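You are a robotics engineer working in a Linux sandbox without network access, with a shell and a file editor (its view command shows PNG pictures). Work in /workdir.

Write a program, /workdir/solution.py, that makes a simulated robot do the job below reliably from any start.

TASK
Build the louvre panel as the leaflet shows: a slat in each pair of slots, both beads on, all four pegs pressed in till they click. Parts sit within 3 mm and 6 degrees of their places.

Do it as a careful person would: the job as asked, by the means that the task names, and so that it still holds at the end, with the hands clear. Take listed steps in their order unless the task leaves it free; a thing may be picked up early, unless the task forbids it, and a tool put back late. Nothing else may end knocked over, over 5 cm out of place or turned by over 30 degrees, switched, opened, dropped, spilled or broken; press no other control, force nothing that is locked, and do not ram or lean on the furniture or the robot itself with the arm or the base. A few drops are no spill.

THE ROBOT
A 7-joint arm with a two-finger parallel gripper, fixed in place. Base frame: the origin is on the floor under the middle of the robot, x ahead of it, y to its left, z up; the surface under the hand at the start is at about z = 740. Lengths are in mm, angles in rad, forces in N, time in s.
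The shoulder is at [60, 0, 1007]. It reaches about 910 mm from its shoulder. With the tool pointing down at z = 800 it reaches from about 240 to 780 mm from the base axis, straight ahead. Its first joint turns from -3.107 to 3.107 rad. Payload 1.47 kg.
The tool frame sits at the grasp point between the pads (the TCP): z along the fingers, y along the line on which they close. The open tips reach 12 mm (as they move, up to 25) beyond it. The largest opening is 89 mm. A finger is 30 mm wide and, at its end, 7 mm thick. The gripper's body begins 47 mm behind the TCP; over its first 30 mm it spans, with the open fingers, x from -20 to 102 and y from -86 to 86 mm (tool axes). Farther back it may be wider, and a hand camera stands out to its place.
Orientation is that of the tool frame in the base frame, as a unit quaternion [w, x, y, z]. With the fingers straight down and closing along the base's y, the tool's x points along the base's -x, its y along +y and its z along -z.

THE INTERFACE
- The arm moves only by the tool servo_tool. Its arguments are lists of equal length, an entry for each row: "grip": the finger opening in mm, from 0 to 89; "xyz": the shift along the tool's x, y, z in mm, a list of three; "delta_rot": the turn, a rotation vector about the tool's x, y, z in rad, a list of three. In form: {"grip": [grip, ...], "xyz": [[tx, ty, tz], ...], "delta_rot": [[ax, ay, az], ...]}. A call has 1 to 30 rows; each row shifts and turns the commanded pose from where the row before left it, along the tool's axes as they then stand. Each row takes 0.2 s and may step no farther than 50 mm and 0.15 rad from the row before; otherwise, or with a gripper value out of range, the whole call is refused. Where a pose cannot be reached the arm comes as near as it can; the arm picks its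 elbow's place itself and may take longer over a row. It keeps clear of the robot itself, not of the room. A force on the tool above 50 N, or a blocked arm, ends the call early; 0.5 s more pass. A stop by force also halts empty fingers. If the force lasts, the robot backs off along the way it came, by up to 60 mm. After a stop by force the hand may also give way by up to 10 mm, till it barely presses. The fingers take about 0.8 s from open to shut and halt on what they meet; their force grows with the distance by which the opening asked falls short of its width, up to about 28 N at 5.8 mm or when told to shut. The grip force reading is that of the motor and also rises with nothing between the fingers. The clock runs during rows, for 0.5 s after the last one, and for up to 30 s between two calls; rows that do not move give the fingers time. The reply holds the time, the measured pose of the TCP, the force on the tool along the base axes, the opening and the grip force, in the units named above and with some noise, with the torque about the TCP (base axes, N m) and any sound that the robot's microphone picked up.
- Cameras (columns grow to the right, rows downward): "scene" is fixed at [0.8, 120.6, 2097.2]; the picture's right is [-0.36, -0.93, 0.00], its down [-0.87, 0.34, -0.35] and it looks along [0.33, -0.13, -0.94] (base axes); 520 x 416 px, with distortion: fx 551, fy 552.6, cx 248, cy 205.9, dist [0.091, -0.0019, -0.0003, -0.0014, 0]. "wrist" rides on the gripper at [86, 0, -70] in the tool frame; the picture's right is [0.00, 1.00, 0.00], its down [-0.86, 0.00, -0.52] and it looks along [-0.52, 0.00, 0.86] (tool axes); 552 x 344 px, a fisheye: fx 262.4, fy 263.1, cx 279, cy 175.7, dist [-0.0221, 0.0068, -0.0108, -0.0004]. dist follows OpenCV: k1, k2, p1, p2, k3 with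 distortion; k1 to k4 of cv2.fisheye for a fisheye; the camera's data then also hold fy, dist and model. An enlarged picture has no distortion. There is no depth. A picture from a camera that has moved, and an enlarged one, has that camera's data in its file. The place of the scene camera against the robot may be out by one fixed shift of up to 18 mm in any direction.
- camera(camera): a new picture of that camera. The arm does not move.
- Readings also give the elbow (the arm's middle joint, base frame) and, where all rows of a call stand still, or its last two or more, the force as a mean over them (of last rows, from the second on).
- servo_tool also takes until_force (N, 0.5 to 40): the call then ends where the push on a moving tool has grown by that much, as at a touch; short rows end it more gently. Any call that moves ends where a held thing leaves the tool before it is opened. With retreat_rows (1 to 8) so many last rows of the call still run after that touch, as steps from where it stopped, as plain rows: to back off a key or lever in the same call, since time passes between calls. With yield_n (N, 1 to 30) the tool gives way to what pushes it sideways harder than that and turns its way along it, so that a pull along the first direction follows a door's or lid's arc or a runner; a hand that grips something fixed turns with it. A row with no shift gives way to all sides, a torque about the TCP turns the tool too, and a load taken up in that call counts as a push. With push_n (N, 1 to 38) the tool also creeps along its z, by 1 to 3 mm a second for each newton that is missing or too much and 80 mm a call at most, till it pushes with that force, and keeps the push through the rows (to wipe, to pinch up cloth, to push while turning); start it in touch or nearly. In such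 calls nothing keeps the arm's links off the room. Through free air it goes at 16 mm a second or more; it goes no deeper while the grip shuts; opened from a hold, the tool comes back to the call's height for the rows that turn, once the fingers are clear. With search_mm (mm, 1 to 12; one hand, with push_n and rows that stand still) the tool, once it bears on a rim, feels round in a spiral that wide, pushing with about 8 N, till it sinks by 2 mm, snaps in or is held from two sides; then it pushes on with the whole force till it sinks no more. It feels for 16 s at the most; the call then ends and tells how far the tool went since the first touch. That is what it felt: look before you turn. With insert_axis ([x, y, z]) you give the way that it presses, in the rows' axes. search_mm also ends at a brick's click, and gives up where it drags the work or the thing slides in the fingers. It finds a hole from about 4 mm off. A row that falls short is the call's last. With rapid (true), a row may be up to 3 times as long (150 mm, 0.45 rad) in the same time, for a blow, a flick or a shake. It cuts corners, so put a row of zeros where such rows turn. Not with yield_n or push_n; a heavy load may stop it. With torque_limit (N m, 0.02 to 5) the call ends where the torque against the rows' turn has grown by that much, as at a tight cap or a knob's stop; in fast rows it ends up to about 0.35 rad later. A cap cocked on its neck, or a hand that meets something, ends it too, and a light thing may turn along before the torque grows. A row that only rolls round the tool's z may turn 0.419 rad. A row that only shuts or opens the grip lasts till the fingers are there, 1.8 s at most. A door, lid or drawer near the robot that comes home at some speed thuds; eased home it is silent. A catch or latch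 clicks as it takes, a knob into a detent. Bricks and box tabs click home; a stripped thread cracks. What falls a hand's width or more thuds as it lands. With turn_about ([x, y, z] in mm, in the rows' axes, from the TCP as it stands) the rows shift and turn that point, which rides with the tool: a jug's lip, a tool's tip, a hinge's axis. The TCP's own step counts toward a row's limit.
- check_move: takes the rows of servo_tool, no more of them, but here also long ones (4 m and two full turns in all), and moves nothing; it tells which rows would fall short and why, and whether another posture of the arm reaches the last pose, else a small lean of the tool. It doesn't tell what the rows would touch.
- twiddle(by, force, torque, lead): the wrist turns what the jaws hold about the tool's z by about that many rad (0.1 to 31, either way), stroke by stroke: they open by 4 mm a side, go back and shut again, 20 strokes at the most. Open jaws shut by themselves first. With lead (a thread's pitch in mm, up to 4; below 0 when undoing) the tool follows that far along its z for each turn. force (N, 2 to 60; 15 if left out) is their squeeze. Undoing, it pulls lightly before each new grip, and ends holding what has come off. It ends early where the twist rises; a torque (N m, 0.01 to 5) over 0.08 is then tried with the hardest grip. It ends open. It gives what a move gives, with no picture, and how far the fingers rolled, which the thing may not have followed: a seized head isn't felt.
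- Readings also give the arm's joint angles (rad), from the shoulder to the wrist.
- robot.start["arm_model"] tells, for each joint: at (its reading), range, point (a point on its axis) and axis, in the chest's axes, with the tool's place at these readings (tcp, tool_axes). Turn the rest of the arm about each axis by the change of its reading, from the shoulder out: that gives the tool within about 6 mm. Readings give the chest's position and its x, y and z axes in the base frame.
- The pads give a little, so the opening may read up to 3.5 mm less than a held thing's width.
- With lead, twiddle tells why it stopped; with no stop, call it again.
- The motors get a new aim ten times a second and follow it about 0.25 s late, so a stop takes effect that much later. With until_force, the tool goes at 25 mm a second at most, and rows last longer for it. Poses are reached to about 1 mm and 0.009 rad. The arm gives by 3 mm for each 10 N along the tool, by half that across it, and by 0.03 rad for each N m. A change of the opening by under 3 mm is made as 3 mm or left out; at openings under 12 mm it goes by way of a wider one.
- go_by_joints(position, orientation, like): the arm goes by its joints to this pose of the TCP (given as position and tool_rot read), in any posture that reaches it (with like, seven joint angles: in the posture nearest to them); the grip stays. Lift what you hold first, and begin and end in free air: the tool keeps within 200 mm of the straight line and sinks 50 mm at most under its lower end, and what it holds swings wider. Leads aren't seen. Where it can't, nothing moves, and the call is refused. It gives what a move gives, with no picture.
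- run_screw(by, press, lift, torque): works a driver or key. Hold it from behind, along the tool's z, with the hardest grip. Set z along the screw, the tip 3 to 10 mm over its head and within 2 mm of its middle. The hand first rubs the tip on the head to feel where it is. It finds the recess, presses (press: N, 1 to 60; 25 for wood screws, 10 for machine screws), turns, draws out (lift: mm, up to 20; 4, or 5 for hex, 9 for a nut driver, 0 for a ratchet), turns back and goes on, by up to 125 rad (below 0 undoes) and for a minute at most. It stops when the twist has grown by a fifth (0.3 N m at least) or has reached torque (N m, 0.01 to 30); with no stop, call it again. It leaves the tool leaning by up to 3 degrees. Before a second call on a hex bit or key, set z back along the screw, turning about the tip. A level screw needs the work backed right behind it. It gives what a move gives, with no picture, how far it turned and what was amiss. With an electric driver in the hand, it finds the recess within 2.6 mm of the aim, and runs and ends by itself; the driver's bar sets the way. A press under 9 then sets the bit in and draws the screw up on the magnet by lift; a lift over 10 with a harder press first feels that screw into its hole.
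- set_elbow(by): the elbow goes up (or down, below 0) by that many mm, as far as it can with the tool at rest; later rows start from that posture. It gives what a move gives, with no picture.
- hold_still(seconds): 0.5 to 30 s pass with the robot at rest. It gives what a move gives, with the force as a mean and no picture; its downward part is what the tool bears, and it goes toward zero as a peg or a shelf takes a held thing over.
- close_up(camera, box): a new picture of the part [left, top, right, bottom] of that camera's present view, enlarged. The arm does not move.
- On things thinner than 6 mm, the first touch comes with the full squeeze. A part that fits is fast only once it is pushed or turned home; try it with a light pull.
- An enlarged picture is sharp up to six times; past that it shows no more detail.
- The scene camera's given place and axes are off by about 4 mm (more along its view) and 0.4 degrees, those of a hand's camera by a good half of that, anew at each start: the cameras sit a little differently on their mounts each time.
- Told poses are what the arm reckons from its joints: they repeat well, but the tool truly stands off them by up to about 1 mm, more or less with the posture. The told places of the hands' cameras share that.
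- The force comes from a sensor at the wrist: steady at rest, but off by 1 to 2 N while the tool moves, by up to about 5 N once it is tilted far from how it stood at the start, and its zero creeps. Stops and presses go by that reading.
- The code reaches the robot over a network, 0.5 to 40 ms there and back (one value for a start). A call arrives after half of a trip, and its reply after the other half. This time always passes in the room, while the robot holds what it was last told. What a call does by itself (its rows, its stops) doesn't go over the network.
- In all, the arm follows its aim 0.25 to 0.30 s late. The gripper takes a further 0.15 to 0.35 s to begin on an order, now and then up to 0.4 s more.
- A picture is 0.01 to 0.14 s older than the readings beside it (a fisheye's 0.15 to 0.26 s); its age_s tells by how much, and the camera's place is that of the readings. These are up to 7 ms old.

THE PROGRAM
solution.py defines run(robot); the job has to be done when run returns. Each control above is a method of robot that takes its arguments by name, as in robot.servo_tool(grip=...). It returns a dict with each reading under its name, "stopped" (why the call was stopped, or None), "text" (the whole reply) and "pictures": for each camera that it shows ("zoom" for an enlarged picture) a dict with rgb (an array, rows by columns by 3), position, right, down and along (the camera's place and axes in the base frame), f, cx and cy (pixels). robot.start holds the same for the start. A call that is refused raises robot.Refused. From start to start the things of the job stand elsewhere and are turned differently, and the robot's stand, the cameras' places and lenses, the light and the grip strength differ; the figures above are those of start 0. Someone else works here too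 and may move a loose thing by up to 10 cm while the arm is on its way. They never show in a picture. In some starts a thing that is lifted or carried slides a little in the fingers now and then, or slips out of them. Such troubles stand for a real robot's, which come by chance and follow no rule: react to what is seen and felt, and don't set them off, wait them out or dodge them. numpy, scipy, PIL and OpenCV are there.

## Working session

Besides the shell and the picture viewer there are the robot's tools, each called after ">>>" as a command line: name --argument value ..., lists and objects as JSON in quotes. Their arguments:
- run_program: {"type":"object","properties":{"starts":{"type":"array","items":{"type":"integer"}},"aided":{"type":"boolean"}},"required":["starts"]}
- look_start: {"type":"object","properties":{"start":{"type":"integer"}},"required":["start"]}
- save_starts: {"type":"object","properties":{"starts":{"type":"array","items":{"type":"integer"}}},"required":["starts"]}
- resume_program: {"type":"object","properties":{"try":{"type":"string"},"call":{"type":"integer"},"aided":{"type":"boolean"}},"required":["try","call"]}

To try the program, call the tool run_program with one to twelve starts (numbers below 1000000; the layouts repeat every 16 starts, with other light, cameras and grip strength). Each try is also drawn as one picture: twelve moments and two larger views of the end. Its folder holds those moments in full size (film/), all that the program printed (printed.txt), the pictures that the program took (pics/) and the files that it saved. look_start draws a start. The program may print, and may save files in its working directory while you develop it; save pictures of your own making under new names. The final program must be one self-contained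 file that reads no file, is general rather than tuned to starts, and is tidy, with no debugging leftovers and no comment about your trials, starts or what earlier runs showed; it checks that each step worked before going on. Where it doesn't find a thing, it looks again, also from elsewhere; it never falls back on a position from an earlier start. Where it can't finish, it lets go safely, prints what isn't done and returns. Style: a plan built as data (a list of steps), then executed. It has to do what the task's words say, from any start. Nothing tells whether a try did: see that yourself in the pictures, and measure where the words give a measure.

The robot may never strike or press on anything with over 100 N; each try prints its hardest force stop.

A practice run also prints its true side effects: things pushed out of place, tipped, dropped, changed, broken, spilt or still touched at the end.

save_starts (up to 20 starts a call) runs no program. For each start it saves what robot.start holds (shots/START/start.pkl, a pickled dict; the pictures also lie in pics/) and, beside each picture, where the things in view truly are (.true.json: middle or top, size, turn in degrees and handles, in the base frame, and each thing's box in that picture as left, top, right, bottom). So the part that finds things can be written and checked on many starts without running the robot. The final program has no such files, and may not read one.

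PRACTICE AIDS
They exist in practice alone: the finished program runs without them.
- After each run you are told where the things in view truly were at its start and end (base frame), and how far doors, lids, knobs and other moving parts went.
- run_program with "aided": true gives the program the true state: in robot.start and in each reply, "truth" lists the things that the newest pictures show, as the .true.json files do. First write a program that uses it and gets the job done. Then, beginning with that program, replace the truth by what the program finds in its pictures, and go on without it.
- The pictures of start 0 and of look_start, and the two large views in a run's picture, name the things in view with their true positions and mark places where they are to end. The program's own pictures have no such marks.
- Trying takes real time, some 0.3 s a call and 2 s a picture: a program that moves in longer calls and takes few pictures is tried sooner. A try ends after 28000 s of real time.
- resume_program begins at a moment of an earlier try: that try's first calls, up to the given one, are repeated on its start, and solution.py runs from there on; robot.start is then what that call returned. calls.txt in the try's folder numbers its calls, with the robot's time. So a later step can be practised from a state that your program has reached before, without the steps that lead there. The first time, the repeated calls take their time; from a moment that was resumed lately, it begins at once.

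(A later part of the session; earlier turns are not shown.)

```bash
cd /workdir && cat src/30_arm.py src/50_bench.py
```

```text
# --------------------------------------------------------------------- arm

class Kinematics:
    """The arm's joints, from the model that the robot tells."""

    def __init__(self, start):
        model = start["arm_model"]
        chest = pose(start["chest position"], np.transpose(start["chest axes"]))
        self.zero = np.array(model["at"])
        self.low, self.high = np.transpose(model["range"]) + [[0.12], [-0.12]]
        self.low[3] = 0.65  # short of the stretched elbow
        self.points = moved(chest, model["point"])
        self.axes = unit(np.array(model["axis"]) @ chest[:3, :3].T)
        axes = Rotation.from_matrix(np.transpose(model["tool_axes"])).as_matrix()
        self.tool = chest @ pose(model["tcp"], axes)
        self.shoulder = self.points[0]

    def forward(self, joints):
        """The tool's pose, and a point and an axis for each joint."""
        turns = Rotation.from_rotvec(self.axes * (joints - self.zero)[:, None]).as_matrix()
        chain, points, axes = np.eye(4), [], []
        for point, axis, rotation in zip(self.points, self.axes, turns):
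            points.append(moved(chain, point))
            axes.append(chain[:3, :3] @ axis)
            chain = chain @ pose(point - rotation @ point, rotation)
        return chain @ self.tool, np.array(points), np.array(axes)

    def solve(self, goal):
        """Joint angles that reach a pose with the elbow up and not far behind the robot, or None."""
        wrist = moved(goal, [0, 0, -247]) - self.shoulder
        if np.linalg.norm(wrist) > 720:
            return None
        joints = np.array([heading(wrist), 0, 0, 1.9, 0, 1.24, 0])
        rest = inverse(self.forward(joints)[0]) @ goal
        joints[6] = np.arctan2(rest[1, 0] - rest[0, 1], rest[0, 0] + rest[1, 1])
        ease = np.array([1, 1, 0.1, 1, 0.6, 1, 1])
        for _ in range(50):
            tool, points, axes = self.forward(joints)
            error = (step_between(tool, goal).reshape(2, 3) @ tool[:3, :3].T / [[300], [1]]).ravel()
            if np.linalg.norm(error) < 1e-3:
                return joints if joints[1] > -0.68 else None
            slope = np.vstack([np.cross(axes, tool[:3, 3] - points).T / 300, axes.T])
            step = ease * (slope.T @ np.linalg.solve(slope * ease @ slope.T + 1e-3 * np.eye(6), error))
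            joints = np.clip(joints + step * min(1, 0.3 / np.abs(step).max()), self.low, self.high)
        return None


class Arm:
    """Moves the tool and keeps track of the pose that was last commanded."""

    def __init__(self, robot):
        self.robot = robot
        self.kinematics = Kinematics(robot.start)
        self.opening, self.clicks = WIDE_OPEN, 0
        self.note(robot.start)
        self.aim = self.at

    def note(self, reply):
        w, x, y, z = reply["tool_rot"]
        self.at = pose(reply["position"], Rotation.from_quat([x, y, z, w]).as_matrix())
        self.joints = np.array(reply["joint angles"])
        self.force = np.array(reply["wrist_force"])
        self.width = reply["width"]
        self.clicks += any(sound in str(reply.get("heard")) for sound in ("snap", "click"))
        return not reply["stopped"]

    def line(self, goal, step=20.0, touch=None):
        """Goes straight to a pose; False if it stopped short, as at a touch of that force."""
        distance, angle = apart(self.aim, goal)
        count = max(1, int(np.ceil(max(distance / step, angle / 0.1))))
        whole = step_between(self.aim, goal)
        way = [self.aim @ nudge(whole * i / count) for i in range(count + 1)]
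        rows = [step_between(a, b) for a, b in zip(way, way[1:])]
        options = {"until_force": touch} if touch else {}
        for first in range(0, count, 30):
            batch = rows[first:first + 30]
            went = self.note(self.robot.servo_tool(
                grip=[self.opening] * len(batch), xyz=[row[:3].tolist() for row in batch],
                delta_rot=[row[3:].tolist() for row in batch], **options))
            if not went:
                weighted = whole * np.repeat([1, 100 ** 2], 3)
                share = step_between(way[0], self.at) @ weighted / max(whole @ weighted, 1e-9)
                self.aim = way[0] @ nudge(whole * share)
                if apart(self.aim, self.at)[0] > 3:
                    self.aim = self.at
                return False
        self.aim = goal
        return True

    def swing(self, goal, joints):
        """Goes to a pose by the joints, in halves if that is refused. This also sets the commanded pose anew."""
        x, y, z, w = Rotation.from_matrix(goal[:3, :3]).as_quat().tolist()
        try:
            went = self.note(self.robot.go_by_joints(
                position=goal[:3, 3].tolist(), orientation=[w, x, y, z], like=joints.tolist()))
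        except self.robot.Refused:
            half_way = (self.joints + joints) / 2
            return (np.abs(joints - self.joints).max() > 0.5
                    and self.swing(self.kinematics.forward(half_way)[0], half_way) and self.swing(goal, joints))
        self.aim = goal if went else self.at
        return went

    def grip(self, opening):
        self.opening = float(opening)
        self.line(self.aim)

    def rest(self):
        self.note(self.robot.hold_still(seconds=0.5))


# ----------------------------------------------- what is known of the table

class Eye:
    """The wrist camera: how it sits on the hand, and its colour cast."""

    WIDE = (79, 76, 479, 276)
    MEDIUM = (129, 86, 429, 246)

    def __init__(self, robot, arm):
        self.robot, self.arm = robot, arm
        self.lens = robot.camera(camera="wrist")["pictures"]["wrist"]
        self.mount = inverse(arm.at) @ told_pose(self.lens)
        self.correction, self.balance, self.count = np.eye(4), np.ones(3), 1

    def picture(self, box):
        self.arm.rest()
        picture = self.robot.close_up(camera="wrist", box=[int(edge) for edge in box])["pictures"]["zoom"]
        self.count += 1
        mount = inverse(self.arm.at) @ told_pose(picture)
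        self.mount = self.mount @ nudge(step_between(self.mount, mount) / self.count)
        return picture

    def view(self, box):
        return View(self.picture(box), self, self.arm.width)

    def view_of(self, points):
        """A view that is enlarged to hold these points, as far as the camera sees them."""
        local = moved(inverse(self.arm.at @ self.mount @ self.correction), points)
        off_axis = np.arccos(unit(local)[:, 2:])
        pixels = unit(local[:, :2]) * off_axis * self.lens["f"] + [self.lens["cx"], self.lens["cy"]]
        low = np.clip(pixels.min(0) - 20, [90, 0], [400, 270])
        high = np.clip(pixels.max(0) + 20, low + 60, [470, 340])
        return self.view([*low, *high])

    def tool_for(self, target, yaw, pitch, distance):
        """The tool's pose for looking at a point; the pitch is that of the view from straight down."""
        camera = pose(target) @ turn(Z, yaw) @ turn(Y, -pitch) @ pose_yz(Z * distance, -X, -Z)
        return camera @ inverse(self.mount)


class Thing:
    """A part at a pose. The grade tells how well it was seen."""

    def __init__(self, part, where, grade=1.0):
        self.part, self.where, self.grade = part, where, grade
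        self.place = moved(where, part.vertices).mean(0)
        self.sure = grade > 0.5

    def solids(self, margin=0.0):
        return [moved(self.where, corners(*(ranges + [-margin, margin]))) for ranges in self.part.ranges]

    def core(self):
        """Points along the thing's middle line."""
        low, high = self.part.vertices.min(0), self.part.vertices.max(0)
        along = np.eye(3)[(high - low).argmax()]
        return moved(self.where, np.linspace((low + 3) * along, (high - 3) * along, 15))

    def overlaps(self, other):
        return min(box.distance(other.core()).min() for box in self.part.boxes(self.where)) < 0


def measure(view, part, guess, axes, slack, reaches=(8, 4, 2, 1)):
    """A part as a view shows it near a guess. Holes tell how far along a bead or the block lies."""
    where, agreeing, in_sight = fit([view], part, guess, axes, slack, reaches)
    if part is BLOCK:
        holes = [(find_hole(view, "brightness", where @ pose(place), 12, 5), place) for place in BLOCK_HOLES]
        offsets = [hole - moved(where, place) for hole, place in holes if hole is not None]
        where = pose(np.median(offsets or [np.zeros(3)], 0)) @ where
    if part is BEAD:
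        holes = [(find_hole(view, "greenness", way @ pose(place), 25, 2), way, place)
                 for way in (where, where @ turn(Z, np.pi)) for place in BEAD_HOLES]
        holes = [entry for entry in holes if entry[0] is not None]
        if not holes:
            return Thing(part, where, 0.3 * agreeing)
        hole, way, place = min(holes, key=lambda entry: np.linalg.norm(entry[0] - view.camera[:3, 3]))
        where = way @ shift(x=moved(inverse(way), hole)[0] - place[0])
    return Thing(part, where, agreeing * min(1, in_sight / 0.25))


class Bench:
    """The table with all that is known to be on it."""

    def __init__(self):
        self.table_z = TABLE_Z
        self.frame = self.leaflet = None
        self.loose, self.fixed, self.built = [], [], {}
        self.grid = corners(range(0, 900, 15), range(-750, 751, 15), (0,))
        self.is_table = np.zeros(len(self.grid), bool)

    def on_table(self, point):
        return np.array([point[0], point[1], self.table_z])

    def panel(self):
        return [Thing(thing.part, self.frame @ thing.where) for thing in self.built.values()]

    def follow_frame(self, view):
        """The frame has play between its cleats: finds it anew by its open holes, and gives those."""
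        mouths = {index: place + Z * BEAD_HEIGHT * (("bead", int(place[1] < 0)) in self.built)
                  for index, place in enumerate(FRAME_HOLES) if ("peg", index) not in self.built}
        holes = {index: find_hole(view, "greenness" if place[2] else "brightness", self.frame @ pose(place), 6, 6)
                 for index, place in mouths.items()}
        holes = {index: hole for index, hole in holes.items() if hole is not None}
        slack = np.array([2, 2, 0, 0, 0, 0.015])

        def misses(step):
            where = self.frame @ nudge(step * slack)
            return np.concatenate([view.pixels(moved(where, mouths[index])) - view.pixels(hole)
                                   for index, hole in holes.items()] + [0.4 * step])

        self.frame = self.frame @ nudge(least_squares(misses, np.zeros(6), loss="soft_l1").x * slack)
        return holes

    def clutter(self):
        """The layer over the table in which a loose thing may lie unseen."""
        return Box(shift(z=self.table_z), (-2000, 2000), (-2000, 2000), (0, 41))

    def obstacles(self, without=None):
        boxes = [Box(shift(z=self.table_z), (-2000, 2000), (-2000, 2000), (-500, 0))]
        if self.frame is not None:
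            boxes += frame_boxes(self.frame)
        if self.leaflet is not None:
            boxes.append(Box(self.leaflet @ turn(X, -LEAFLET_LEAN), (-225, 225), (-8, 170), (0, 305)))
        for thing in self.loose + self.fixed + self.panel():
            if thing.sure and thing is not without:
                boxes += thing.part.boxes(thing.where)
            if thing.sure and self.is_racked(thing):
                boxes += COMB.boxes(thing.where)
        return boxes

    def is_resting(self, thing, within):
        """Whether all of a thing is as high over the table as in one of its usual ways to rest."""
        heights = np.sort(moved(thing.where, thing.part.vertices)[:, 2]) - self.table_z
        return any(np.abs(heights - np.sort(moved(rest, thing.part.vertices)[:, 2])).max() < within
                   for rest in thing.part.rests)

    def is_racked(self, thing):
        return thing.part is SLAT and abs(thing.where[2, 2]) > 0.9 and self.is_resting(thing, 0.5)

    def rack_places(self, without):
        """The poses of a slat in the rack's empty slots, those with the most room first."""
        slats = [thing.place for thing in self.loose if thing.part is SLAT and thing.sure and thing is not without]

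        def room(where):
            return min((np.linalg.norm(where[:3, 3] - place) for place in slats), default=np.inf)

        slots = [thing.where for thing in self.fixed if thing.part is COMB and room(thing.where) > 20]
        return [where @ turn(Z, yaw) @ turn(X, roll) for where in sorted(slots, key=room, reverse=True)
                for yaw in (0, np.pi) for roll in (0, np.pi)]

    def taller_than(self, thing):
        """The solids that may hide a part of a thing."""
        top = moved(thing.where, thing.part.vertices)[:, 2].max()
        others = [other for other in self.loose if other.sure] + self.panel() + [Thing(FRAME, self.frame)]
        return [solid for other in others for solid in other.solids(1) if solid[:, 2].max() > top + 8]

    def taken_spots(self, without):
        """The points of the table's plane that are not known to be bare table."""
        points = self.grid + Z * self.table_z
        boxes = self.obstacles(without)[1:] + [Box(self.frame, (-142, 142), (-60, 60), (-REBATE_HEIGHT, 0))]
        return points[~self.is_table | (np.min([box.distance(points) for box in boxes], 0) < 8)]

    def lookalikes(self, part):
        """Known solids that show in a part's colour."""
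        solids = [solid for thing in self.panel() if thing.part is part for solid in thing.solids(2)]
        if self.leaflet is not None:
            sheet = moved(turn(X, -LEAFLET_LEAN), corners((-222, 222), (-6,), (-6, 310)))
            solids.append(moved(self.leaflet, np.vstack([sheet, corners((-222, 222), (205,), (0,))])))
        if part is BLOCK:
            solids += Thing(FRAME, self.frame).solids(4)
        if part is PEG:
            combs = [Thing(COMB, thing.where) for thing in self.loose if thing.sure and self.is_racked(thing)]
            solids += [solid for thing in self.fixed + combs for solid in thing.solids(1)]
        return solids

    def take_stock(self, view, middle, reach):
        """Brings the list of loose things up to date around a point; gives those that the view shows."""
        self.loose = [thing for thing in self.loose
                      if view.colour_at("table", thing.core()).mean() < 0.65]
        self.is_table |= view.colour_at("table", self.grid + Z * self.table_z) > 0.9
        seen = []
        for part in (BLOCK, SLAT, BEAD, PEG):
            things = [measure(view, part, where, np.eye(3), (10, 10, 0, 0, 0, 0.3))
                      for _, where in spot(view, part, self.on_table(middle), reach, self.lookalikes(part))]
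            for thing in sorted(things, key=lambda thing: -thing.grade):
                thing.sure = thing.grade > 0.62 and view.sees(thing.core()).mean() > 0.7
                if not any(other.part is part and other.overlaps(thing) for other in seen):
                    seen.append(thing)
                    self.enter(thing)
        return seen

    def enter(self, thing):
        same = [old for old in self.loose if old.part is thing.part and old.overlaps(thing)]
        if thing.sure or not any(old.sure for old in same):
            self.loose = [old for old in self.loose if old not in same] + [thing]

    def note_slot(self, thing):
        """Remembers the slot of the rack that a slat is taken from."""
        if self.is_racked(thing) and all(apart(old.where, thing.where)[0] > 20 for old in self.fixed):
            self.fixed.append(Thing(COMB, thing.where))

    def forget(self, thing):
        self.loose = [other for other in self.loose if other is not thing]
```

```bash
cd /workdir && cat src/60_worker.py
```

```text
# ------------------------------------------------------ moving and handling

class Grasp:
    """A way to take a thing: the tool's pose, the width between the pads and the opening before."""

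    def __init__(self, tool, width, opening):
        self.tool, self.width, self.opening = tool, width, opening


def pinch(point, closing, tilt, width, on_pad=(0.0, 0.0)):
    """The tool's pose for a pinch from above, tilted about the closing line to raise the camera.

    The point comes to lie on the pads at on_pad: so far along the tool's x and so far behind the tips.
    """
    upright = pose_yz(point, level(closing), -Z)
    return upright @ turn(Y, tilt) @ shift(-on_pad[0], 0, on_pad[1] - tip_reach(width))


def bar_grasps(part, where, closing, rooms, depths, tilts, alongs):
    """Pinches that close along an axis of a slat or bead, however it lies."""
    half = part.vertices.max(0)
    width = 2 * half @ closing
    for room, depth, tilt, along, side, end in itertools.product(rooms, depths, tilts, alongs, (1, -1), (1, -1)):
        inward = np.cross(end * X, side * closing)
        sunk = depth - half @ abs(inward) - PAD_HALF * abs(np.sin(tilt * DEG))
        tool = where @ pose_yz(0, side * closing, inward) @ shift(along, 0, sunk) @ turn(Y, tilt * DEG)
        if tool[2, 2] < -0.45:
            yield Grasp(tool @ shift(z=-tip_reach(width)), width, width + room)


def raised(where, height):
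    return shift(z=height) @ where


def backed(tool, distance):
    """The tool's pose so far up along the plane of its pads."""
    return pose(distance * unit(Z - tool[:3, 1] * tool[2, 1])) @ tool


class Worker:
    """Looks, travels, takes things and lays them down."""

    def __init__(self, robot):
        self.arm = Arm(robot)
        self.eye = Eye(robot, self.arm)
        self.bench = Bench()
        self.solve = self.arm.kinematics.solve
        self.held = None  # a Thing in the tool's axes
        self.held_width = 0.0
        self.taken_from = None  # the held part's pose at the grasp
        self.last_seen = None  # the part in work, as last known
        self.missing = []  # parts that went astray, each with a point to look for it at
        self.blocked = []  # poses of the tool that it could not get to

    # Keeping clear.

    def gap(self, tools, opening, obstacles, load=None):
        """The least distance of the hand and its load from the obstacles, over several poses."""
        skin = hand_skin(round(opening))
        if load:
            skin = np.vstack([skin, moved(load.where, load.part.skin)])
        least = np.inf
        for tool in tools:
            points = moved(tool, skin)
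            for box in obstacles:
                near = points[points[:, 2] < box.top + 40]
                if len(near) and box.distance(tool[:3, 3]) < 350:
                    least = min(least, box.distance(near).min())
        return least

    def arm_is_clear(self, joints, obstacles):
        _, points, _ = self.arm.kinematics.forward(joints)
        links = np.vstack([np.linspace(points[3], points[5], 6), points[6]])
        return min(box.distance(links).min() for box in obstacles) > 85

    def can_reach(self, *tools, without=None):
        postures = (self.solve(tool) for tool in tools)
        obstacles = self.bench.obstacles(without)
        return all(joints is not None and self.arm_is_clear(joints, obstacles) for joints in postures)

    def swing_is_clear(self, first, last):
        obstacles = self.bench.obstacles() + [self.bench.clutter()]
        way = np.linspace(first, last, 3 + int(np.abs(last - first).max() / 0.12))
        tools = [self.arm.kinematics.forward(joints)[0] for joints in way]
        return (self.gap(tools, self.arm.width, obstacles, self.held) > 10
                and all(self.arm_is_clear(joints, obstacles[:-1]) for joints in way))

    def over(self, tool, height):
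        """A pose that much higher, drawn toward the robot where the arm is too short."""
        inward = level(self.arm.kinematics.shoulder - tool[:3, 3])
        for pull in (0, 0.2, 0.5):
            higher = pose(height * (Z + pull * inward)) @ tool
            joints = self.solve(higher)
            if joints is not None:
                return higher, joints
        return None, None

    def travel(self, goal):
        """Goes to a pose in free air: up as far as needed, across by the joints, and down."""
        arm = self.arm
        for rise, fall in sorted(itertools.product((0, 20, 45, 90, 160, 260), repeat=2), key=sum):
            start, first = self.over(arm.aim, rise) if rise else (arm.aim, arm.joints)
            end, last = self.over(goal, fall)
            if first is None or last is None or not self.swing_is_clear(first, last):
                continue
            if rise:
                self.go(start)
            if not arm.swing(end, last):
                self.check_load()
                self.go(end)
            if fall:
                self.go(goal)
            return
        raise Trouble("no clear way to the next pose")

    def go(self, goal, step=15.0):
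        """A straight move through free air."""
        went = self.arm.line(goal, step)
        self.check_load()
        if not went or apart(self.arm.at, goal)[0] > 4:
            self.arm.aim = self.arm.at
            raise Trouble("a move fell short")

    def check_load(self):
        if self.held:
            before, now = self.last_seen, Thing(self.held.part, self.arm.at @ self.held.where)
            self.last_seen = now
            if self.arm.width < self.held_width - 3:
                count = int(1.5 + np.linalg.norm(now.place - before.place) / 170)
                self.missing += [(now.part, point) for point in np.linspace(now.place, before.place, count)]
                self.held = self.last_seen = None
                raise Trouble(f"the {now.part.name} left the fingers")

    # Looking.

    def look_at(self, target, distance, angles):
        """Brings the camera over a point, at the first (yaw, pitch) that the arm can take."""
        if self.arm.opening != WIDE_OPEN and not self.held:
            self.arm.grip(WIDE_OPEN)
        for yaw, pitch in angles:
            tool = self.eye.tool_for(target, yaw, pitch * DEG, distance)
            if self.can_reach(tool) and self.gap([tool], WIDE_OPEN, self.bench.obstacles()) > 15:
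                self.travel(tool)
                return True
        return False

    def bearing(self, point):
        return heading(point - self.arm.kinematics.shoulder)

    def look_over(self, point, yaw=0.0):
        """Takes stock around a point from close above."""
        yaws = self.bearing(point) + yaw + np.array([0, 50, -50, 100, -100]) * DEG
        if not self.look_at(point, 290, [(yaw, pitch) for pitch in (-5, -20, 12, 28) for yaw in yaws]):
            return []
        return self.bench.take_stock(self.eye.view(Eye.MEDIUM), point, 230)

    def views_around(self, point):
        """Views of a point from three sides."""
        views, bearing, target = [], self.bearing(point), self.bench.on_table(point) + Z * 20
        for side in (1, 0, -1):
            angles = [(bearing + side * yaw * DEG, pitch)
                      for yaw, pitch in ((100, -20), (70, -22), (-60, 15), (-35, 25), (-20, 35))]
            if self.look_at(target, 290, angles):
                views.append(self.eye.view(Eye.MEDIUM))
        return views

    def search(self, part, point):
        """Takes stock around a point from three sides. Gives a part that lies there in no usual way, or None."""
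        bench = self.bench
        for is_last in (False, True):
            views, known = self.views_around(point), list(bench.loose)
            seen = [thing for view in views for thing in bench.take_stock(view, point, 230)]
            if part is PEG or len(views) < 2:
                break
            rivals = [thing for thing in known + seen if thing.part is part and thing.sure]
            for thing in set(rivals) - set(known):
                gaps = np.array([np.linalg.norm(thing.place - other.place) for other in rivals])
                thing.sure = (gaps < 3.5).sum() >= max(2, (gaps < 14).sum())
            where, score = find_stray(views, part, bench.on_table(point), bench.obstacles())
            print('stray found', score, where)
            if score < 0.55:
                break
            if is_last or np.linalg.norm((where[:3, 3] - point)[:2]) < 40:
                return Thing(part, where) if score > 0.78 else None
            point = where[:3, 3]
        return None

    def look_at_panel(self, yaw=0.0):
        """A view of the panel from above, and its open holes."""
        frame = self.bench.frame
        yaw += heading(frame[:3, 1] * np.sign(frame[:3, 1] @ frame[:3, 3]))
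        target = moved(pose(frame[:3, 3]) @ turn(Z, yaw), -62 * X)
        if not self.look_at(target, 265, [(yaw, pitch) for pitch in (-18, -30, -5, 8)]):
            raise Trouble("no place to see the panel from")
        view = self.eye.view(Eye.MEDIUM)
        return view, self.bench.follow_frame(view)

    def overview(self, bearing, reach):
        """A wide picture from high up, and the point of the table at its middle."""
        target = self.bench.on_table(moved(pose(self.arm.kinematics.shoulder) @ turn(Z, bearing), X * reach))
        if not self.look_at(target, 470, [(bearing, pitch) for pitch in (0, 12, -12, 25)]):
            raise Trouble("no place to look from")
        return self.eye.picture(Eye.WIDE), target

    def sightings(self, part):
        """Yields loose things of a kind, each just seen from close by; looks around when they run out."""
        bench = self.bench
        middle = self.bearing(bench.frame[:3, 3])

        def rank(thing):
            return (0, apart(thing.where, bench.frame)[0]) if thing.sure else (1, -thing.grade)

        for yaw, reach in ((0, None), (45, 520), (-45, 640)):
            for side in (-75, -35, 0, 35, 75) if reach else ():
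                picture, target = self.overview(middle + side * DEG, reach)
                bench.take_stock(View(picture, self.eye, self.arm.width), target, 480)
            visited = []
            for _ in range(6):
                clues = [thing for thing in bench.loose if thing.part is part and bench.is_resting(thing, 3)
                         and all(np.linalg.norm(thing.place - place) > (15 if thing.sure else 60) for place in visited)]
                if not clues:
                    break
                clue = min(clues, key=rank)
                visited.append(clue.place)
                seen = self.look_over(clue.place, yaw * DEG)
                bench.forget(clue)
                yield from sorted((thing for thing in seen if thing.part is part and thing.sure), key=rank)

    # Handling.

    def usable(self, thing, grasps, least=0.7):
        """Yields the grasps that are in reach and have room, the tight ones last."""
        table, *others = self.bench.obstacles(without=thing)
        tight = []
        for grasp in grasps:
            way = [backed(grasp.tool, distance) for distance in (0, 12, 25, HOVER)]
            if any(np.abs((tool - grasp.tool) @ [0, 0, 25, 1]).max() < 4 for tool in self.blocked):
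                continue
            if self.gap(way[:1], grasp.width, [table]) < 0.3 or self.gap(way[:1], grasp.opening, others) < least:
                continue
            room = self.gap(way, grasp.opening, others)
            if room > least and self.can_reach(way[0], way[-1], without=thing):
                if room > 3:
                    yield grasp
                else:
                    tight.append((room, grasp))
        yield from (grasp for _, grasp in sorted(tight, key=lambda pair: -pair[0]))

    def find_again(self, thing, within):
        """A thing as a close look shows it, if the camera can see it from here."""
        view = self.eye.view_of(moved(thing.where, thing.part.skin))
        view.cover(self.bench.taller_than(thing))
        if thing.part is PEG and view.sees(thing.core()).mean() < 0.5:
            return thing
        now = measure(view, thing.part, thing.where, np.eye(3), (2, 2, 0, 0, 0, 0.04), (4, 2, 1))
        distance, angle = apart(now.where, thing.where)
        if now.grade < (0.2 if thing.part is BEAD else 0.5) or distance > within or angle > 0.2:
            raise Trouble(f"the {thing.part.name} is no longer where it was")
        return now

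    def take(self, thing, grasp):
        """Goes over a thing, sees that it is still there, grips it and lifts it."""
        arm, part = self.arm, thing.part
        hold, is_resting = inverse(grasp.tool) @ thing.where, self.bench.is_resting(thing, 0.5)
        arm.grip(grasp.opening + 20)
        self.travel(backed(grasp.tool, HOVER))
        self.bench.forget(thing)
        self.last_seen = thing
        if is_resting:
            thing = self.find_again(thing, 4)
        tool = thing.where @ inverse(hold)
        arm.opening = grasp.opening
        self.go(backed(tool, HOVER - 5), step=1)
        if not arm.line(tool, step=4, touch=5) and apart(arm.at, tool)[0] > 2.5:
            self.blocked.append(grasp.tool)
            raise Trouble(f"the fingers met something over the {part.name}")
        if is_resting:
            self.find_again(thing, 3)
        arm.grip(0)
        if not -4 < arm.width - grasp.width < 2:
            arm.grip(grasp.opening)
            raise Trouble(f"the fingers missed the {part.name}")
        offset = nudge(step_between(arm.at, tool) * [1, 0, 1, 0, 1, 0])
        self.held, self.held_width = Thing(part, offset @ hold), arm.width
        self.taken_from, self.blocked = thing.where, []
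        self.bench.note_slot(thing)
        self.go(backed(arm.aim, HOVER), step=6)

    def check_hold(self):
        """Measures how the held part sits between the pads."""
        part, hold = self.held.part, self.held.where
        view = self.eye.view_of(moved(self.arm.at @ hold, part.skin))
        view.colours["pale"] = np.minimum(view.colours["pale"] + view.colours["wood"], 1)  # tinted by the frame
        self.check_load()
        guess = view.tool @ hold
        now = measure(view, part, guess, view.tool[:3, :3], (5, 0.3, 3, 0.003, 0.1, 0.003), (8, 4, 1.5, 0.8))
        if not now.sure or apart(now.where, guess)[1] > 1:
            raise Trouble(f"the {part.name} cannot be made out in the fingers")
        self.held = Thing(part, inverse(view.tool) @ now.where)

    def tool_at(self, where):
        """The tool's pose that puts the held part at a pose."""
        return where @ inverse(self.held.where)

    def bring(self, where):
        """Carries the held part to a pose in free air and sees how it sits in the fingers by then."""
        self.travel(self.tool_at(where))
        self.check_hold()

    def poke(self, point, closing, offset):
        """Brings the shut finger tips to an offset from a point; gives the tool's pose with them on the point."""
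        for side in (1, -1):
            tool = pinch(point, side * closing, 0, 0)
            if self.can_reach(tool, pose(offset) @ tool):
                self.arm.grip(0)
                self.travel(pose(offset) @ tool)
                return tool
        raise Trouble("the place to press is out of reach")

    def withdraw(self):
        """Backs the fingers up and away along their pads, gently at first."""
        sag = max(0.0, self.arm.at[2, 3] - self.arm.aim[2, 3])
        self.go(raised(backed(self.arm.aim, 6), sag), step=2)
        self.go(backed(self.arm.aim, HOVER - 6), step=8)

    def let_go(self, room):
        self.check_load()
        self.held = None
        self.arm.grip(self.held_width + room)
        self.withdraw()

    def lay(self, where):
        """Lays the held part down at a pose, feeling to either side for a slot of the rack; gives it as it lies."""
        part = self.held.part
        self.travel(backed(self.tool_at(where), HOVER))
        for aside in (0, 2, -2, 4, -4) if part is SLAT and abs(where[2, 1]) < 0.1 else (0,):
            thing = Thing(part, where @ shift(y=aside))
            tool = self.tool_at(thing.where)
            if aside:
                self.go(raised(tool, self.arm.at[2, 3] - tool[2, 3] + 8), step=3)
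            self.arm.line(tool, step=2, touch=4)
            self.check_load()
            if self.arm.at[2, 3] - tool[2, 3] < 6:
                break
        self.let_go(10)
        self.last_seen = None
        self.bench.loose.append(thing)
        return thing

    def recover(self):
        """After a trouble: frees the hand and puts back what it holds."""
        if self.gap([self.arm.at], self.arm.width, [self.bench.clutter()], self.held) < 20:
            self.withdraw()
        if self.held:
            self.lay(self.taken_from)

    def plan_move(self, thing, grasps, places, without=None):
        """One of these grasps and one of these poses that the thing can be moved by and to, or None."""
        grasps = list(itertools.islice(self.usable(without or thing, grasps), 8))
        for where in places if grasps else ():
            for grasp in grasps:
                release = Grasp(raised(where @ inverse(thing.where) @ grasp.tool, 4), grasp.width, grasp.width + 10)
                if any(self.usable(without or thing, [release])):
                    return grasp, where
        return None

    def move(self, thing, grasps, places):
        """Moves a thing if that can be planned; gives it as it then lies, or None."""
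        plan = self.plan_move(thing, grasps, places)
        if not plan:
            return None
        self.take(thing, plan[0])
        return self.lay(plan[1])

    def bare_places(self, thing):
        """Yields poses in which a thing lies flat on bare table, the nearest first."""
        taken = cKDTree(self.bench.taken_spots(thing))
        spots = self.bench.grid + Z * self.bench.table_z
        reach = np.linalg.norm((spots - self.arm.kinematics.shoulder)[:, :2], axis=1)
        spots = spots[(taken.query(spots)[0] > 55) & (reach > 310) & (reach < 640)]
        rest = thing.part.rests[-1]
        up = rest[2, :3] * np.copysign(1, rest[2, :3] @ thing.where[2, :3])
        flat = pose(axes=Rotation.align_vectors([Z], [thing.where[:3, :3] @ up])[0].as_matrix() @ thing.where[:3, :3])
        while len(spots):
            nearest = spots[np.linalg.norm(spots - thing.place, axis=1).argmin()]
            spots = spots[np.linalg.norm(spots - nearest, axis=1) > 50]
            for yaw in sorted(range(-180, 180, 20), key=abs):
                where = pose(nearest + rest[:3, 3]) @ turn(Z, yaw * DEG) @ flat
                if taken.query(moved(where, thing.part.skin))[0].min() > 32:
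                    yield where

    def drag(self, thing, grasps):
        """Slides a thing under the shut finger tips to where one of these grasps has room, if there is such a place."""
        arm, skin = self.arm, moved(thing.where, thing.part.skin)
        others = self.bench.obstacles(without=thing)[1:]

        def room(way):
            return min(box.distance(skin + way).min() for box in others)

        def frees(way):
            return (min(room(way * share) for share in (0.25, 0.5, 1)) > min(room(0), 0) - 1
                    and any(self.usable(thing, [Grasp(pose(way) @ g.tool, g.width, g.opening) for g in grasps], 5)))

        way = next(filter(frees, turned([(0, 15), (0, 30), (0, 50), (0, 80)])), None)
        presses = (Grasp(pinch(thing.where[:3, 3] + Z * 5, closing, tilt, 0, (-PAD_HALF * np.sign(tilt), 0)), 0, 0)
                   for tilt in (0, 25 * DEG) for closing in np.roll(turned([(0, 1)]), -9, 0))
        press = next(self.usable(thing, presses), None)
        if way is None or press is None:
            return False
        print('drag', way)
        arm.grip(0)
        self.travel(raised(press.tool, HOVER))
        self.bench.forget(thing)
        self.last_seen = Thing(thing.part, pose(way) @ thing.where)
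        arm.line(raised(press.tool, -6), step=2, touch=3)
        arm.line(raised(arm.aim, -1.5))
        arm.line(pose(1.2 * way) @ arm.aim, step=3, touch=15)
        print('dragged', arm.force)
        self.withdraw()
        self.look_over(self.last_seen.place)
        return True

    def move_clear(self, thing, grasps, next_grasps_of=None):
        """Moves a thing to bare table, where the next grasps have ample room. Drags one that cannot be gripped."""
        grasps = list(grasps)
        if not any(self.usable(thing, grasps)):
            return self.drag(thing, grasps)
        places = (where for where in self.bare_places(thing)
                  if not next_grasps_of or any(self.usable(thing, next_grasps_of(where), 6)))
        return self.move(thing, grasps, places)

    def fetch(self, part, grasps_of, rearrange):
        """Takes up a loose part by one of these grasps. One that they do not fit is first rearranged."""
        for _ in range(6):
            for thing in self.sightings(part):
                for grasp in self.usable(thing, grasps_of(thing.where)):
                    return self.take(thing, grasp)
                if rearrange(thing):
                    break
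            else:
                break
        hints = sorted((thing for thing in self.bench.loose if thing.part is part), key=lambda thing: -thing.grade)
        self.missing += [(part, thing.place) for thing in hints[:3]] + [(part, self.bench.frame[:3, 3])]
        raise Trouble(f"no {part.name} is to be had")
```

```bash
cd /workdir && cat src/70_steps.py
```

```text
# ------------------------------------------------------- finding the frame

def colours_at(views, points):
    return np.vstack([view.read(view.rgb, view.pixels(points))[view.sees(points)] for view in views])


def find_frame(worker):
    """Looks over the table till the frame shows; gives its rough pose and the pictures.

    The table, which is the bluest thing in sight, also tells the camera's colour cast.
    """
    eye, shots = worker.eye, []
    for reach, bearings in ((500, (45, 0, -45)), (600, (-85, -20, 20, 85))):
        shots += [worker.overview(bearing * DEG, reach) for bearing in bearings]
        colours = colours_at([View(picture, eye, WIDE_OPEN) for picture, _ in shots],
                             corners(range(280, 620, 8), range(-350, 350, 8), (TABLE_Z,))) + 0.01
        tints = colours / colours[:, 1:2]
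        blueness = tints[:, 2] - tints[:, 0]
        eye.balance = eye.balance * TABLE_TINT / np.median(tints[blueness > np.median(blueness)], 0)
        found = [entry for picture, target in shots
                 for entry in spot(View(picture, eye, WIDE_OPEN), FRAME, target, 480) if entry[0] > 0.65]
        if found:
            return max(found, key=lambda entry: entry[0])[1], shots
    raise Trouble("the frame is not to be seen")


def calibrate(worker, frame):
    """Sees the frame's holes from several sides, and so finds the frame and the camera's true seat."""
    eye, sights, views = worker.eye, [], []
    outward = heading(frame[:3, 1] * np.sign(frame[:3, 1] @ frame[:3, 3]))
    for yaw, pitch in ((-85, -22), (0, -5), (0, -38), (85, -22), (40, -10), (-40, -10)):
        if len(views) >= 4 and len(sights) >= 12:
            break
        yaw = outward + yaw * DEG
        target = moved(pose(frame[:3, 3]) @ turn(Z, yaw), -25 * X)
        if worker.look_at(target, 270, [(yaw, pitch + change) for change in (0, 12, -12)]):
            view = eye.view(Eye.MEDIUM)
            holes = [(place, find_hole(view, "brightness", frame @ pose(place), 13, 13)) for place in FRAME_HOLES]
            sights += [(view, place, view.pixels(hole)) for place, hole in holes if hole is not None]
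            views.append(view)
    if len(sights) < 8:
        raise Trouble("the frame's holes are not to be seen")

    def unpacked(x):
        return nudge(x[:6] * np.repeat([2.5, 0.004], 3)), frame @ nudge(np.r_[x[6:9], 0, 0, x[9] / 100])

    def misses(x):
        correction, where = unpacked(x)
        return np.concatenate([
            (view.pixels(moved(where, place), view.told @ correction) - pixel) * view.grain(moved(where, place))
            for view, place, pixel in sights] + [0.1 * x[:6]])

    result = least_squares(misses, np.zeros(10), loss="soft_l1", f_scale=0.3)
    if np.median(np.abs(result.fun)) > 0.4:
        raise Trouble("the views of the frame do not agree")
    eye.correction, frame = unpacked(result.x)
    return frame, views


def survey(worker):
    """Finds the frame, the way that its slots lean, the leaflet and the loose parts."""
    eye, bench = worker.eye, worker.bench
    worker.go(raised(worker.arm.aim, max(1.0, TABLE_Z + 350 - worker.arm.aim[2, 3])), step=30)
    rough, shots = find_frame(worker)
    bench.leaflet = find_leaflet([View(picture, eye, WIDE_OPEN) for picture, _ in shots], rough)
    frame, views = calibrate(worker, rough)
    shadows = corners(SLOT_MOUTHS - 3.5, (-67, -65, 65, 67), (0,))
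    bench.frame = min((frame, frame @ turn(Z, np.pi)),
                      key=lambda where: np.median(colours_at(views, moved(where, shadows))))
    bench.fixed = [Thing(CLEATS, frame)]
    bench.table_z = frame[2, 3] - REBATE_HEIGHT
    for picture, target in shots:
        bench.take_stock(View(picture, eye, WIDE_OPEN), target, 480)


# -------------------------------------------------------------------- slats

def slat_grasps(where):
    """Pinches on the faces of a standing slat, at its upper edge."""
    if abs(where[2, 2]) < 0.9:
        return
    outward = np.sign(np.cross(Z, where[:3, 1]) @ where[:3, 3])
    for side, tilt, along in itertools.product((outward, -outward), (0, 10, 20), (0, 20, -20)):
        depth = 11 + 8 * np.sin(tilt * DEG)
        yield Grasp(pinch(moved(where, X * along) + Z * 17.5, side * where[:3, 1], tilt * DEG, 7, (0, depth)), 7, 18)


def on_end_grasps(where):
    return bar_grasps(SLAT, where, Y, (40,), (24, 18), (45, -45, 35, -35, 55, -55), (0,))


def stand_slat(worker, slat):
    """Gets a slat that lies flat into the rack: by its edges on end into one comb, then by its faces into both."""
    slots = worker.bench.rack_places(slat)

    def grasps_of(where, tilts=(45, -45, 35, -35), alongs=(0, -20, 20)):
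        return bar_grasps(SLAT, where, Z, (10,), (6.2,), tilts, alongs)

    def can_go_on(where):
        return worker.plan_move(Thing(SLAT, where), on_end_grasps(where), slots, without=slat)

    if abs(slat.where[2, 1]) < 0.9:
        return None
    on_end = (raised(slot @ shift(x=side * COMB_OFFSET) @ turn(Y, 90 * DEG), 52) for slot in slots for side in (1, -1))
    standing = worker.move(slat, grasps_of(slat.where), filter(can_go_on, on_end))
    if not standing:
        return worker.move_clear(slat, grasps_of(slat.where, (0, 20, -20), (0, 35, -35, 62, -62)), grasps_of)
    return worker.move(standing, on_end_grasps(standing.where), slots)


def slat_place(slot):
    return shift(x=SLOT_MOUTHS[slot]) @ turn(Y, SLOT_LEAN) @ shift(z=-SLAT_SEAT) @ turn(Z, 90 * DEG)


def fit_slat(worker, slot):
    arm, bench = worker.arm, worker.bench

    def seat_for(hold):
        seats = sorted((slat_place(slot) @ turn(Z, yaw) for yaw in (0, np.pi)),
                       key=lambda seat: -(bench.frame @ seat @ inverse(hold))[:3, 0] @ level(bench.frame[:3, 3]))
        return next((seat for seat in seats
                     if worker.can_reach(*[bench.frame @ seat @ shift(z=z) @ inverse(hold) for z in (0, 70)])), None)

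    def grasps_of(where):
        return (grasp for grasp in slat_grasps(where) if seat_for(inverse(grasp.tool) @ where) is not None)

    worker.fetch(SLAT, grasps_of, lambda slat: stand_slat(worker, slat))
    seat = seat_for(worker.held.where)
    for along, across in ((0, 0), (0, 0), (1.5, 0), (-1.5, 0), (0, 1), (0, -1)):
        worker.bring(bench.frame @ seat @ shift(-20 * np.sign(worker.held.where[0, 0]), 0, 70))
        bench.follow_frame(worker.eye.view(Eye.WIDE))
        line = bench.frame @ seat @ shift(along, across)
        worker.go(worker.tool_at(line @ shift(z=52)), step=6)
        if arm.line(worker.tool_at(line @ shift(z=27)), step=1.5, touch=7):
            break
        worker.go(worker.tool_at(line @ shift(z=55)), step=5)
    else:
        raise Trouble("the slat does not enter its slots")
    short = next((z for z in np.arange(-1.5, 27) if worker.gap(
        [worker.tool_at(line @ shift(z=z))], 13, frame_boxes(bench.frame)) > 0.8), 27)
    arm.line(worker.tool_at(line @ shift(z=short)), step=2.5, touch=10)
    print('slat in', short, (inverse(line) @ arm.at @ worker.held.where)[2, 3])
    worker.let_go(6.5)


def slat_is_in(worker, slot):
    """Sees the slat in its slots and, unless the fingers took it all the way, pushes it home."""
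    arm, bench, place = worker.arm, worker.bench, slat_place(slot)
    view, _ = worker.look_at_panel()
    seat = bench.frame @ place
    print('slat pale', view.colour_at("pale", moved(seat, corners(range(-50, 51, 10), (0,), (8, 15)))).mean())
    if view.colour_at("pale", moved(seat, corners(range(-50, 51, 10), (0,), (8, 15)))).mean() < 0.6:
        return False
    if not worker.last_seen or moved(inverse(seat), worker.last_seen.place)[2] > 1.5:
        crest = moved(bench.frame, X * (SLOT_MOUTHS[slot] - 3))
        closing = bench.frame[:3, 1] * np.sign(np.cross(Z, bench.frame[:3, 1]) @ crest)
        tool = worker.poke(crest, closing, seat[:3, 2] * 45)
        touched = not arm.line(pose(seat[:3, 2] * -7) @ tool, step=2.5, touch=6)
        proud = arm.at[2, 3] - tool[2, 3]
        print('slat pushed', touched, proud, arm.force)
        worker.withdraw()
        if proud > 1.2 or not touched:
            return False
    bench.built["slat", slot] = Thing(SLAT, place)
    return True


# -------------------------------------------------------------------- beads

def bead_grasps(where):
    """Pinches across a bead; the camera is to see one of its holes."""
    return bar_grasps(BEAD, where, Y, (10,), (8,), (0, 15, 30), (25, 45, 10, 65, -10, -40))


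def bead_place(side):
    return turn(Z, np.pi * side) @ BEAD_PLACE


def fit_bead(worker, side):
    """Sets one end of a bead in the rebate, slides it to the corner, lowers the other and draws both to the rim."""
    arm = worker.arm
    seat = worker.bench.frame @ bead_place(side)

    def grasps_of(where):
        return (grasp for grasp in bead_grasps(where)
                if worker.can_reach(*[raised(seat, height) @ inverse(where) @ grasp.tool for height in (0, 60)]))

    worker.fetch(BEAD, grasps_of, lambda bead: worker.move_clear(bead, bead_grasps(bead.where), grasps_of))
    worker.bring(seat @ shift(0, -2, 30))
    for end in (1, -1):
        tilt = turn(Y, end * 3 * DEG)
        worker.go(worker.tool_at(seat @ shift(-5 * end, -3, 20) @ tilt), step=4)
        for stop in (shift(-5 * end, -3, 6.5) @ tilt, shift(2.5 * end, -3, 6.5) @ tilt,
                     shift(2 * end, -3, -1), shift(0, 3, -1)):
            arm.line(worker.tool_at(seat @ stop), step=1.5, touch=12)
            worker.check_load()
            print('bead at', (inverse(seat) @ arm.at @ worker.held.where)[:3, 3], seat[:3, :3].T @ arm.force)
        if worker.last_seen.place[2] - seat[2, 3] < 1:
            return worker.let_go(10)
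        worker.go(raised(arm.aim, 12), step=3)
    raise Trouble("the bead does not drop into its rebate")


def bead_is_on(worker, side):
    bench = worker.bench
    bench.built["bead", side] = Thing(BEAD, bead_place(side))
    for yaw in (0, 35, -35):
        _, holes = worker.look_at_panel(yaw * DEG)
        if len(holes) == len(FRAME_HOLES):
            found = moved(inverse(bench.frame), list(holes.values()))
            if np.abs(found - FRAME_HOLES)[:, :2].max() < 1.3:
                return True
    del bench.built["bead", side]
    return False


# --------------------------------------------------------------------- pegs

def peg_pinches(where, point, closing, width, ways):
    """Pinches at a point of a lying peg, as deep as the table allows.

    Each way is a tilt, a roll about the peg, and the place of the point across the pads.
    """
    table_z, opening = where[2, 3] - PEG.rests[0][2, 3], width + 9
    tips = corners((-PAD_HALF, PAD_HALF), (-opening / 2 - 7, opening / 2 + 7), (tip_reach(width),))
    for tilt, roll, aside in ways:
        tool = where @ turn(Z, roll * DEG) @ inverse(where) @ pinch(point, closing, tilt * DEG, width, (aside, 0))
        depth = (moved(tool, tips)[:, 2].min() - table_z - 0.8) / -tool[2, 2]
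        if depth > 2:
            yield Grasp(tool @ shift(z=depth), width, opening)


def peg_grasps(where):
    """Pinches on a lying peg's head from behind, so that its shank stands out past the tips."""
    return peg_pinches(where, where[:3, 3], np.cross(where[:3, 2], Z), 15, [(tilt, 0, -11) for tilt in (50, 45, 40)])


def peg_shifting_grasps(where):
    """Any pinch, across the head, end to end or across the shank, that serves to lay a peg elsewhere."""
    across = np.cross(where[:3, 2], Z)
    for place, closing, width, rolls in ((0, across, 15, (0, 15, -15)), (13, where[:3, 2], 39, (0,)),
                                         (24, across, 7, (0, 8, -8, 15, -15))):
        for roll, tilt, side in itertools.product(rolls, (0, 20, -20, 35, 50, -35), (1, -1)):
            ways = [(tilt, roll, aside) for aside in ((-10 * np.sign(tilt),) if tilt else (0, 11, -11))]
            for grasp in peg_pinches(where, moved(where, Z * place), side * closing, width, ways):
                head = moved(inverse(grasp.tool) @ where, PEG.solids[0])
                if width > 7 or np.abs(head[:, 0]).min() > PAD_HALF:
                    yield grasp


def peg_place(index):
    return pose(FRAME_HOLES[index] + Z * (BEAD_HEIGHT + PEG_HEAD / 2)) @ turn(X, np.pi)


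def peg_depth(worker, tool):
    """How far the fingers have room to go down with a peg from this pose."""
    obstacles = worker.bench.obstacles()
    return next((depth for depth in range(17, 0, -1) if worker.gap([raised(tool, -depth)], 25, obstacles) > 1.2), 0)


def best_peg_entry(worker, hole):
    """The easiest pose of the tool that holds the peg upright with its tip at a hole."""
    options = []
    for yaw in range(0, 360, 20):
        tool = worker.tool_at(pose(hole + Z * PEG_TIP) @ turn(X, np.pi) @ turn(Z, yaw * DEG))
        above = [raised(tool, 20), raised(tool, 45)]
        if worker.can_reach(raised(tool, -16), *above) and worker.gap(above, 25, worker.bench.obstacles()) > 12:
            joints, depth = worker.solve(tool), peg_depth(worker, tool)
            if depth >= 7:
                options.append((abs(joints[6]) + abs(joints[4]) + 3 * abs(joints[3] - 2) - depth / 2, tool))
    if not options:
        raise Trouble("the peg's hole is out of reach")
    return min(options, key=lambda option: option[0])[1]


def sight_hole(worker, hole):
    """Finds the held peg's tip, which rests on the bead, and the hole beside it in one picture."""
    guess = worker.arm.at @ worker.held.where
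    guess = raised(guess, hole[2] - moved(guess, Z * PEG_TIP)[2])
    view = worker.eye.view_of(np.vstack([moved(guess, SHANK.skin), hole + turned([(0, 8)])]))
    red, green, _ = cv2.split(cv2.GaussianBlur(view.rgb, (0, 0), 0.8))
    view.colours["brown"] = ramp((red - green) / (red + green + 0.05), 0.03, 0.2)  # the bead tints the hue
    view.cover([moved(guess, turned([(0, 6), (23, 6)]))])
    axes = pose_yz(0, level(view.tool[:3, 1]), Z)[:3, :3]
    shank = measure(view, SHANK, guess, axes, (0, 1, 4, 0, 0, 0), (5, 3, 1.5, 0.8))
    tip, camera = moved(shank.where, Z * PEG_TIP), view.camera[:3, 3]
    expected = camera + (hole - camera) * (tip - camera)[2] / (hole - camera)[2]
    mouth = find_hole(view, "brightness", pose(expected, axes), 8, 4)
    print('way', shank.grade, tip, hole, expected, mouth)
    if mouth is None or shank.grade < 0.3:
        raise Trouble("the peg's tip and its hole cannot be made out")
    worker.held = Thing(PEG, inverse(view.tool) @ shank.where)
    return mouth


def set_peg(worker, index):
    """Rests a peg's tip on the bead beside its hole, sees how far off the hole is, and stands the peg in it."""
    arm, bench = worker.arm, worker.bench

    def tip_at(tool):
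        return moved(tool @ worker.held.where, Z * PEG_TIP)

    looks = (worker.look_at_panel(yaw * DEG)[1] for yaw in (0, 35, -35))
    hole = next((holes[index] for holes in looks if index in holes), None)
    if hole is None:
        raise Trouble("the peg's hole is not to be seen")
    worker.fetch(PEG, peg_grasps, lambda peg: worker.move_clear(peg, peg_shifting_grasps(peg.where), peg_grasps))
    along, inward = bench.frame[:3, 0], -bench.frame[:3, 1] * np.sign(FRAME_HOLES[index, 1])
    tool = best_peg_entry(worker, hole)
    beside = pose(3 * inward - 12 * along * np.sign(along @ tool[:3, 0])) @ tool
    worker.travel(raised(tool, 20))
    for _ in range(3):
        worker.go(raised(beside, 10), step=4)
        if arm.line(raised(beside, -8), step=0.7, touch=2.5):
            raise Trouble("the peg's tip does not meet the bead")
        worker.check_load()
        mouth = sight_hole(worker, hole)
        tool = pose(mouth - tip_at(arm.aim)) @ arm.aim
        for stop in (raised(arm.aim, 9), raised(tool, 9), raised(tool, 3)):
            worker.go(stop, step=3)
        print('stray', tip_at(arm.at) - mouth)
        tool = pose((mouth - tip_at(arm.at)) * [0.7, 0.7, 0]) @ tool
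        worker.go(raised(tool, 1.5))
        arm.line(raised(tool, -4), step=1, touch=6)
        print('peg first', tip_at(arm.at) - mouth, arm.force)
        if (mouth - tip_at(arm.at))[2] > 0.9:
            arm.line(raised(tool, -peg_depth(worker, tool)), step=1.5, touch=14)
        worker.check_load()
        print('peg in', peg_depth(worker, tool), tip_at(arm.at) - mouth, arm.force)
        if (mouth - tip_at(arm.at))[2] > 5:
            return worker.let_go(26)
        worker.go(raised(tool, 10), step=3)
    raise Trouble("the peg does not enter its hole")


def peg_is_home(worker, index):
    """Sees the peg stand in its hole, and presses it down till it clicks."""
    arm, bench, place = worker.arm, worker.bench, peg_place(index)
    bench.built["peg", index] = Thing(PEG, raised(place, 22))
    view, _ = worker.look_at_panel()
    top = moved(bench.frame @ place, -Z * PEG_HEAD / 2)
    print('peg brown', view.colour_at("brown", top + corners((0,), (0,), range(-4, 9, 2))))
    if view.colour_at("brown", top + corners((0,), (0,), range(-4, 9, 2))).mean() < 0.3:
        del bench.built["peg", index]
        return False
    tool = worker.poke(top, np.cross(top - arm.kinematics.shoulder, Z), Z * 36)
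    idle, clicks = arm.force, arm.clicks
    arm.line(raised(tool, -2), step=2, touch=3)
    print('peg top', arm.at[2, 3] - tool[2, 3])
    while arm.clicks == clicks and arm.force[2] - idle[2] < 38 and arm.aim[2, 3] > tool[2, 3] - 24:
        ease = np.clip(0.12 * (arm.force - idle) + 0.4 * (top - arm.at[:3, 3]), -1, 1) * [1, 1, 0]
        if not arm.line(pose(ease - 2.2 * Z) @ arm.aim, step=1.2):
            break
    print('press', arm.at[:3, 3] - tool[:3, 3], arm.force - idle, arm.clicks)
    is_home = arm.clicks > clicks or abs(arm.at[2, 3] - tool[2, 3] + 1.5) < 1.5
    if is_home:
        bench.built["peg", index] = Thing(PEG, place)
    worker.withdraw()
    return is_home


# ------------------------------------------------------ parts that went astray

def retrieve(worker, stray):
    """Puts a slat or bead that lies any way back into the rack or flat on the table."""
    part, where, tilts, alongs = stray.part, stray.where, (0, 20, -20), (0, 20, -20, 40, -40, 60, -60)
    if part is BEAD:
        return worker.move_clear(stray, bar_grasps(part, where, Y, (18, 10), (12, 8), tilts, alongs))
    slots = worker.bench.rack_places(stray)
    if abs(where[2, 0]) > 0.9:
        return worker.move(stray, on_end_grasps(where), slots)
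    return (worker.move(stray, bar_grasps(part, where, Y, (18, 10), (14, 9), tilts, alongs), slots)
            or worker.move_clear(stray, bar_grasps(part, where, Z, (14, 7), (10, 6), tilts, alongs)))


def gather(worker):
    """Looks for the parts that went astray and retrieves them, as well as those that had to be left before."""
    bench = worker.bench
    for stray in [thing for thing in bench.loose if not bench.is_resting(thing, 3)]:
        attempt(worker, retrieve, stray)
    for _ in range(10):
        if worker.last_seen:
            worker.missing.insert(0, (worker.last_seen.part, worker.last_seen.place))
            worker.last_seen = None
        if not worker.missing:
            return
        stray = attempt(worker, Worker.search, *worker.missing.pop(0))
        if stray:
            bench.loose.append(stray)
            if not bench.is_resting(stray, 3):
                attempt(worker, retrieve, stray)


# --------------------------------------------------------------------- plan

Step = collections.namedtuple("Step", "name do check arguments")

PLAN = ([Step("find the frame", survey, lambda worker: worker.bench.frame is not None, ())]
        + [Step(f"fit slat {slot + 1}", fit_slat, slat_is_in, (slot,)) for slot in range(7)]
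        + [Step(f"fit bead {side + 1}", fit_bead, bead_is_on, (side,)) for side in range(2)]
        + [Step(f"fit peg {hole + 1}", set_peg, peg_is_home, (hole,)) for hole in range(4)])


def attempt(worker, action, *arguments):
    """Runs an action; after a trouble, frees the hand and gives None."""
    try:
        return action(worker, *arguments)
    except (Trouble, worker.arm.robot.Refused) as trouble:
        print(f"TROUBLE {trouble}")
    for _ in range(2):
        try:
            return worker.recover()
        except (Trouble, worker.arm.robot.Refused) as trouble:
            print(f"TROUBLE in recovery {trouble}")


def carry_out(worker, step):
    """Tries a step till its check passes; between tries, looks for the part that it left behind."""
    for _ in range(5):
        print('==', step.name)
        gather(worker)
        attempt(worker, step.do, *step.arguments)
        if attempt(worker, step.check, *step.arguments):
            worker.last_seen = None
            return True
        print('TROUBLE check failed')
    return False


def run(robot):
    worker = Worker(robot)
    for step in PLAN:
        if not carry_out(worker, step):
            return
    worker.look_at_panel()
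    print('== all done')
```

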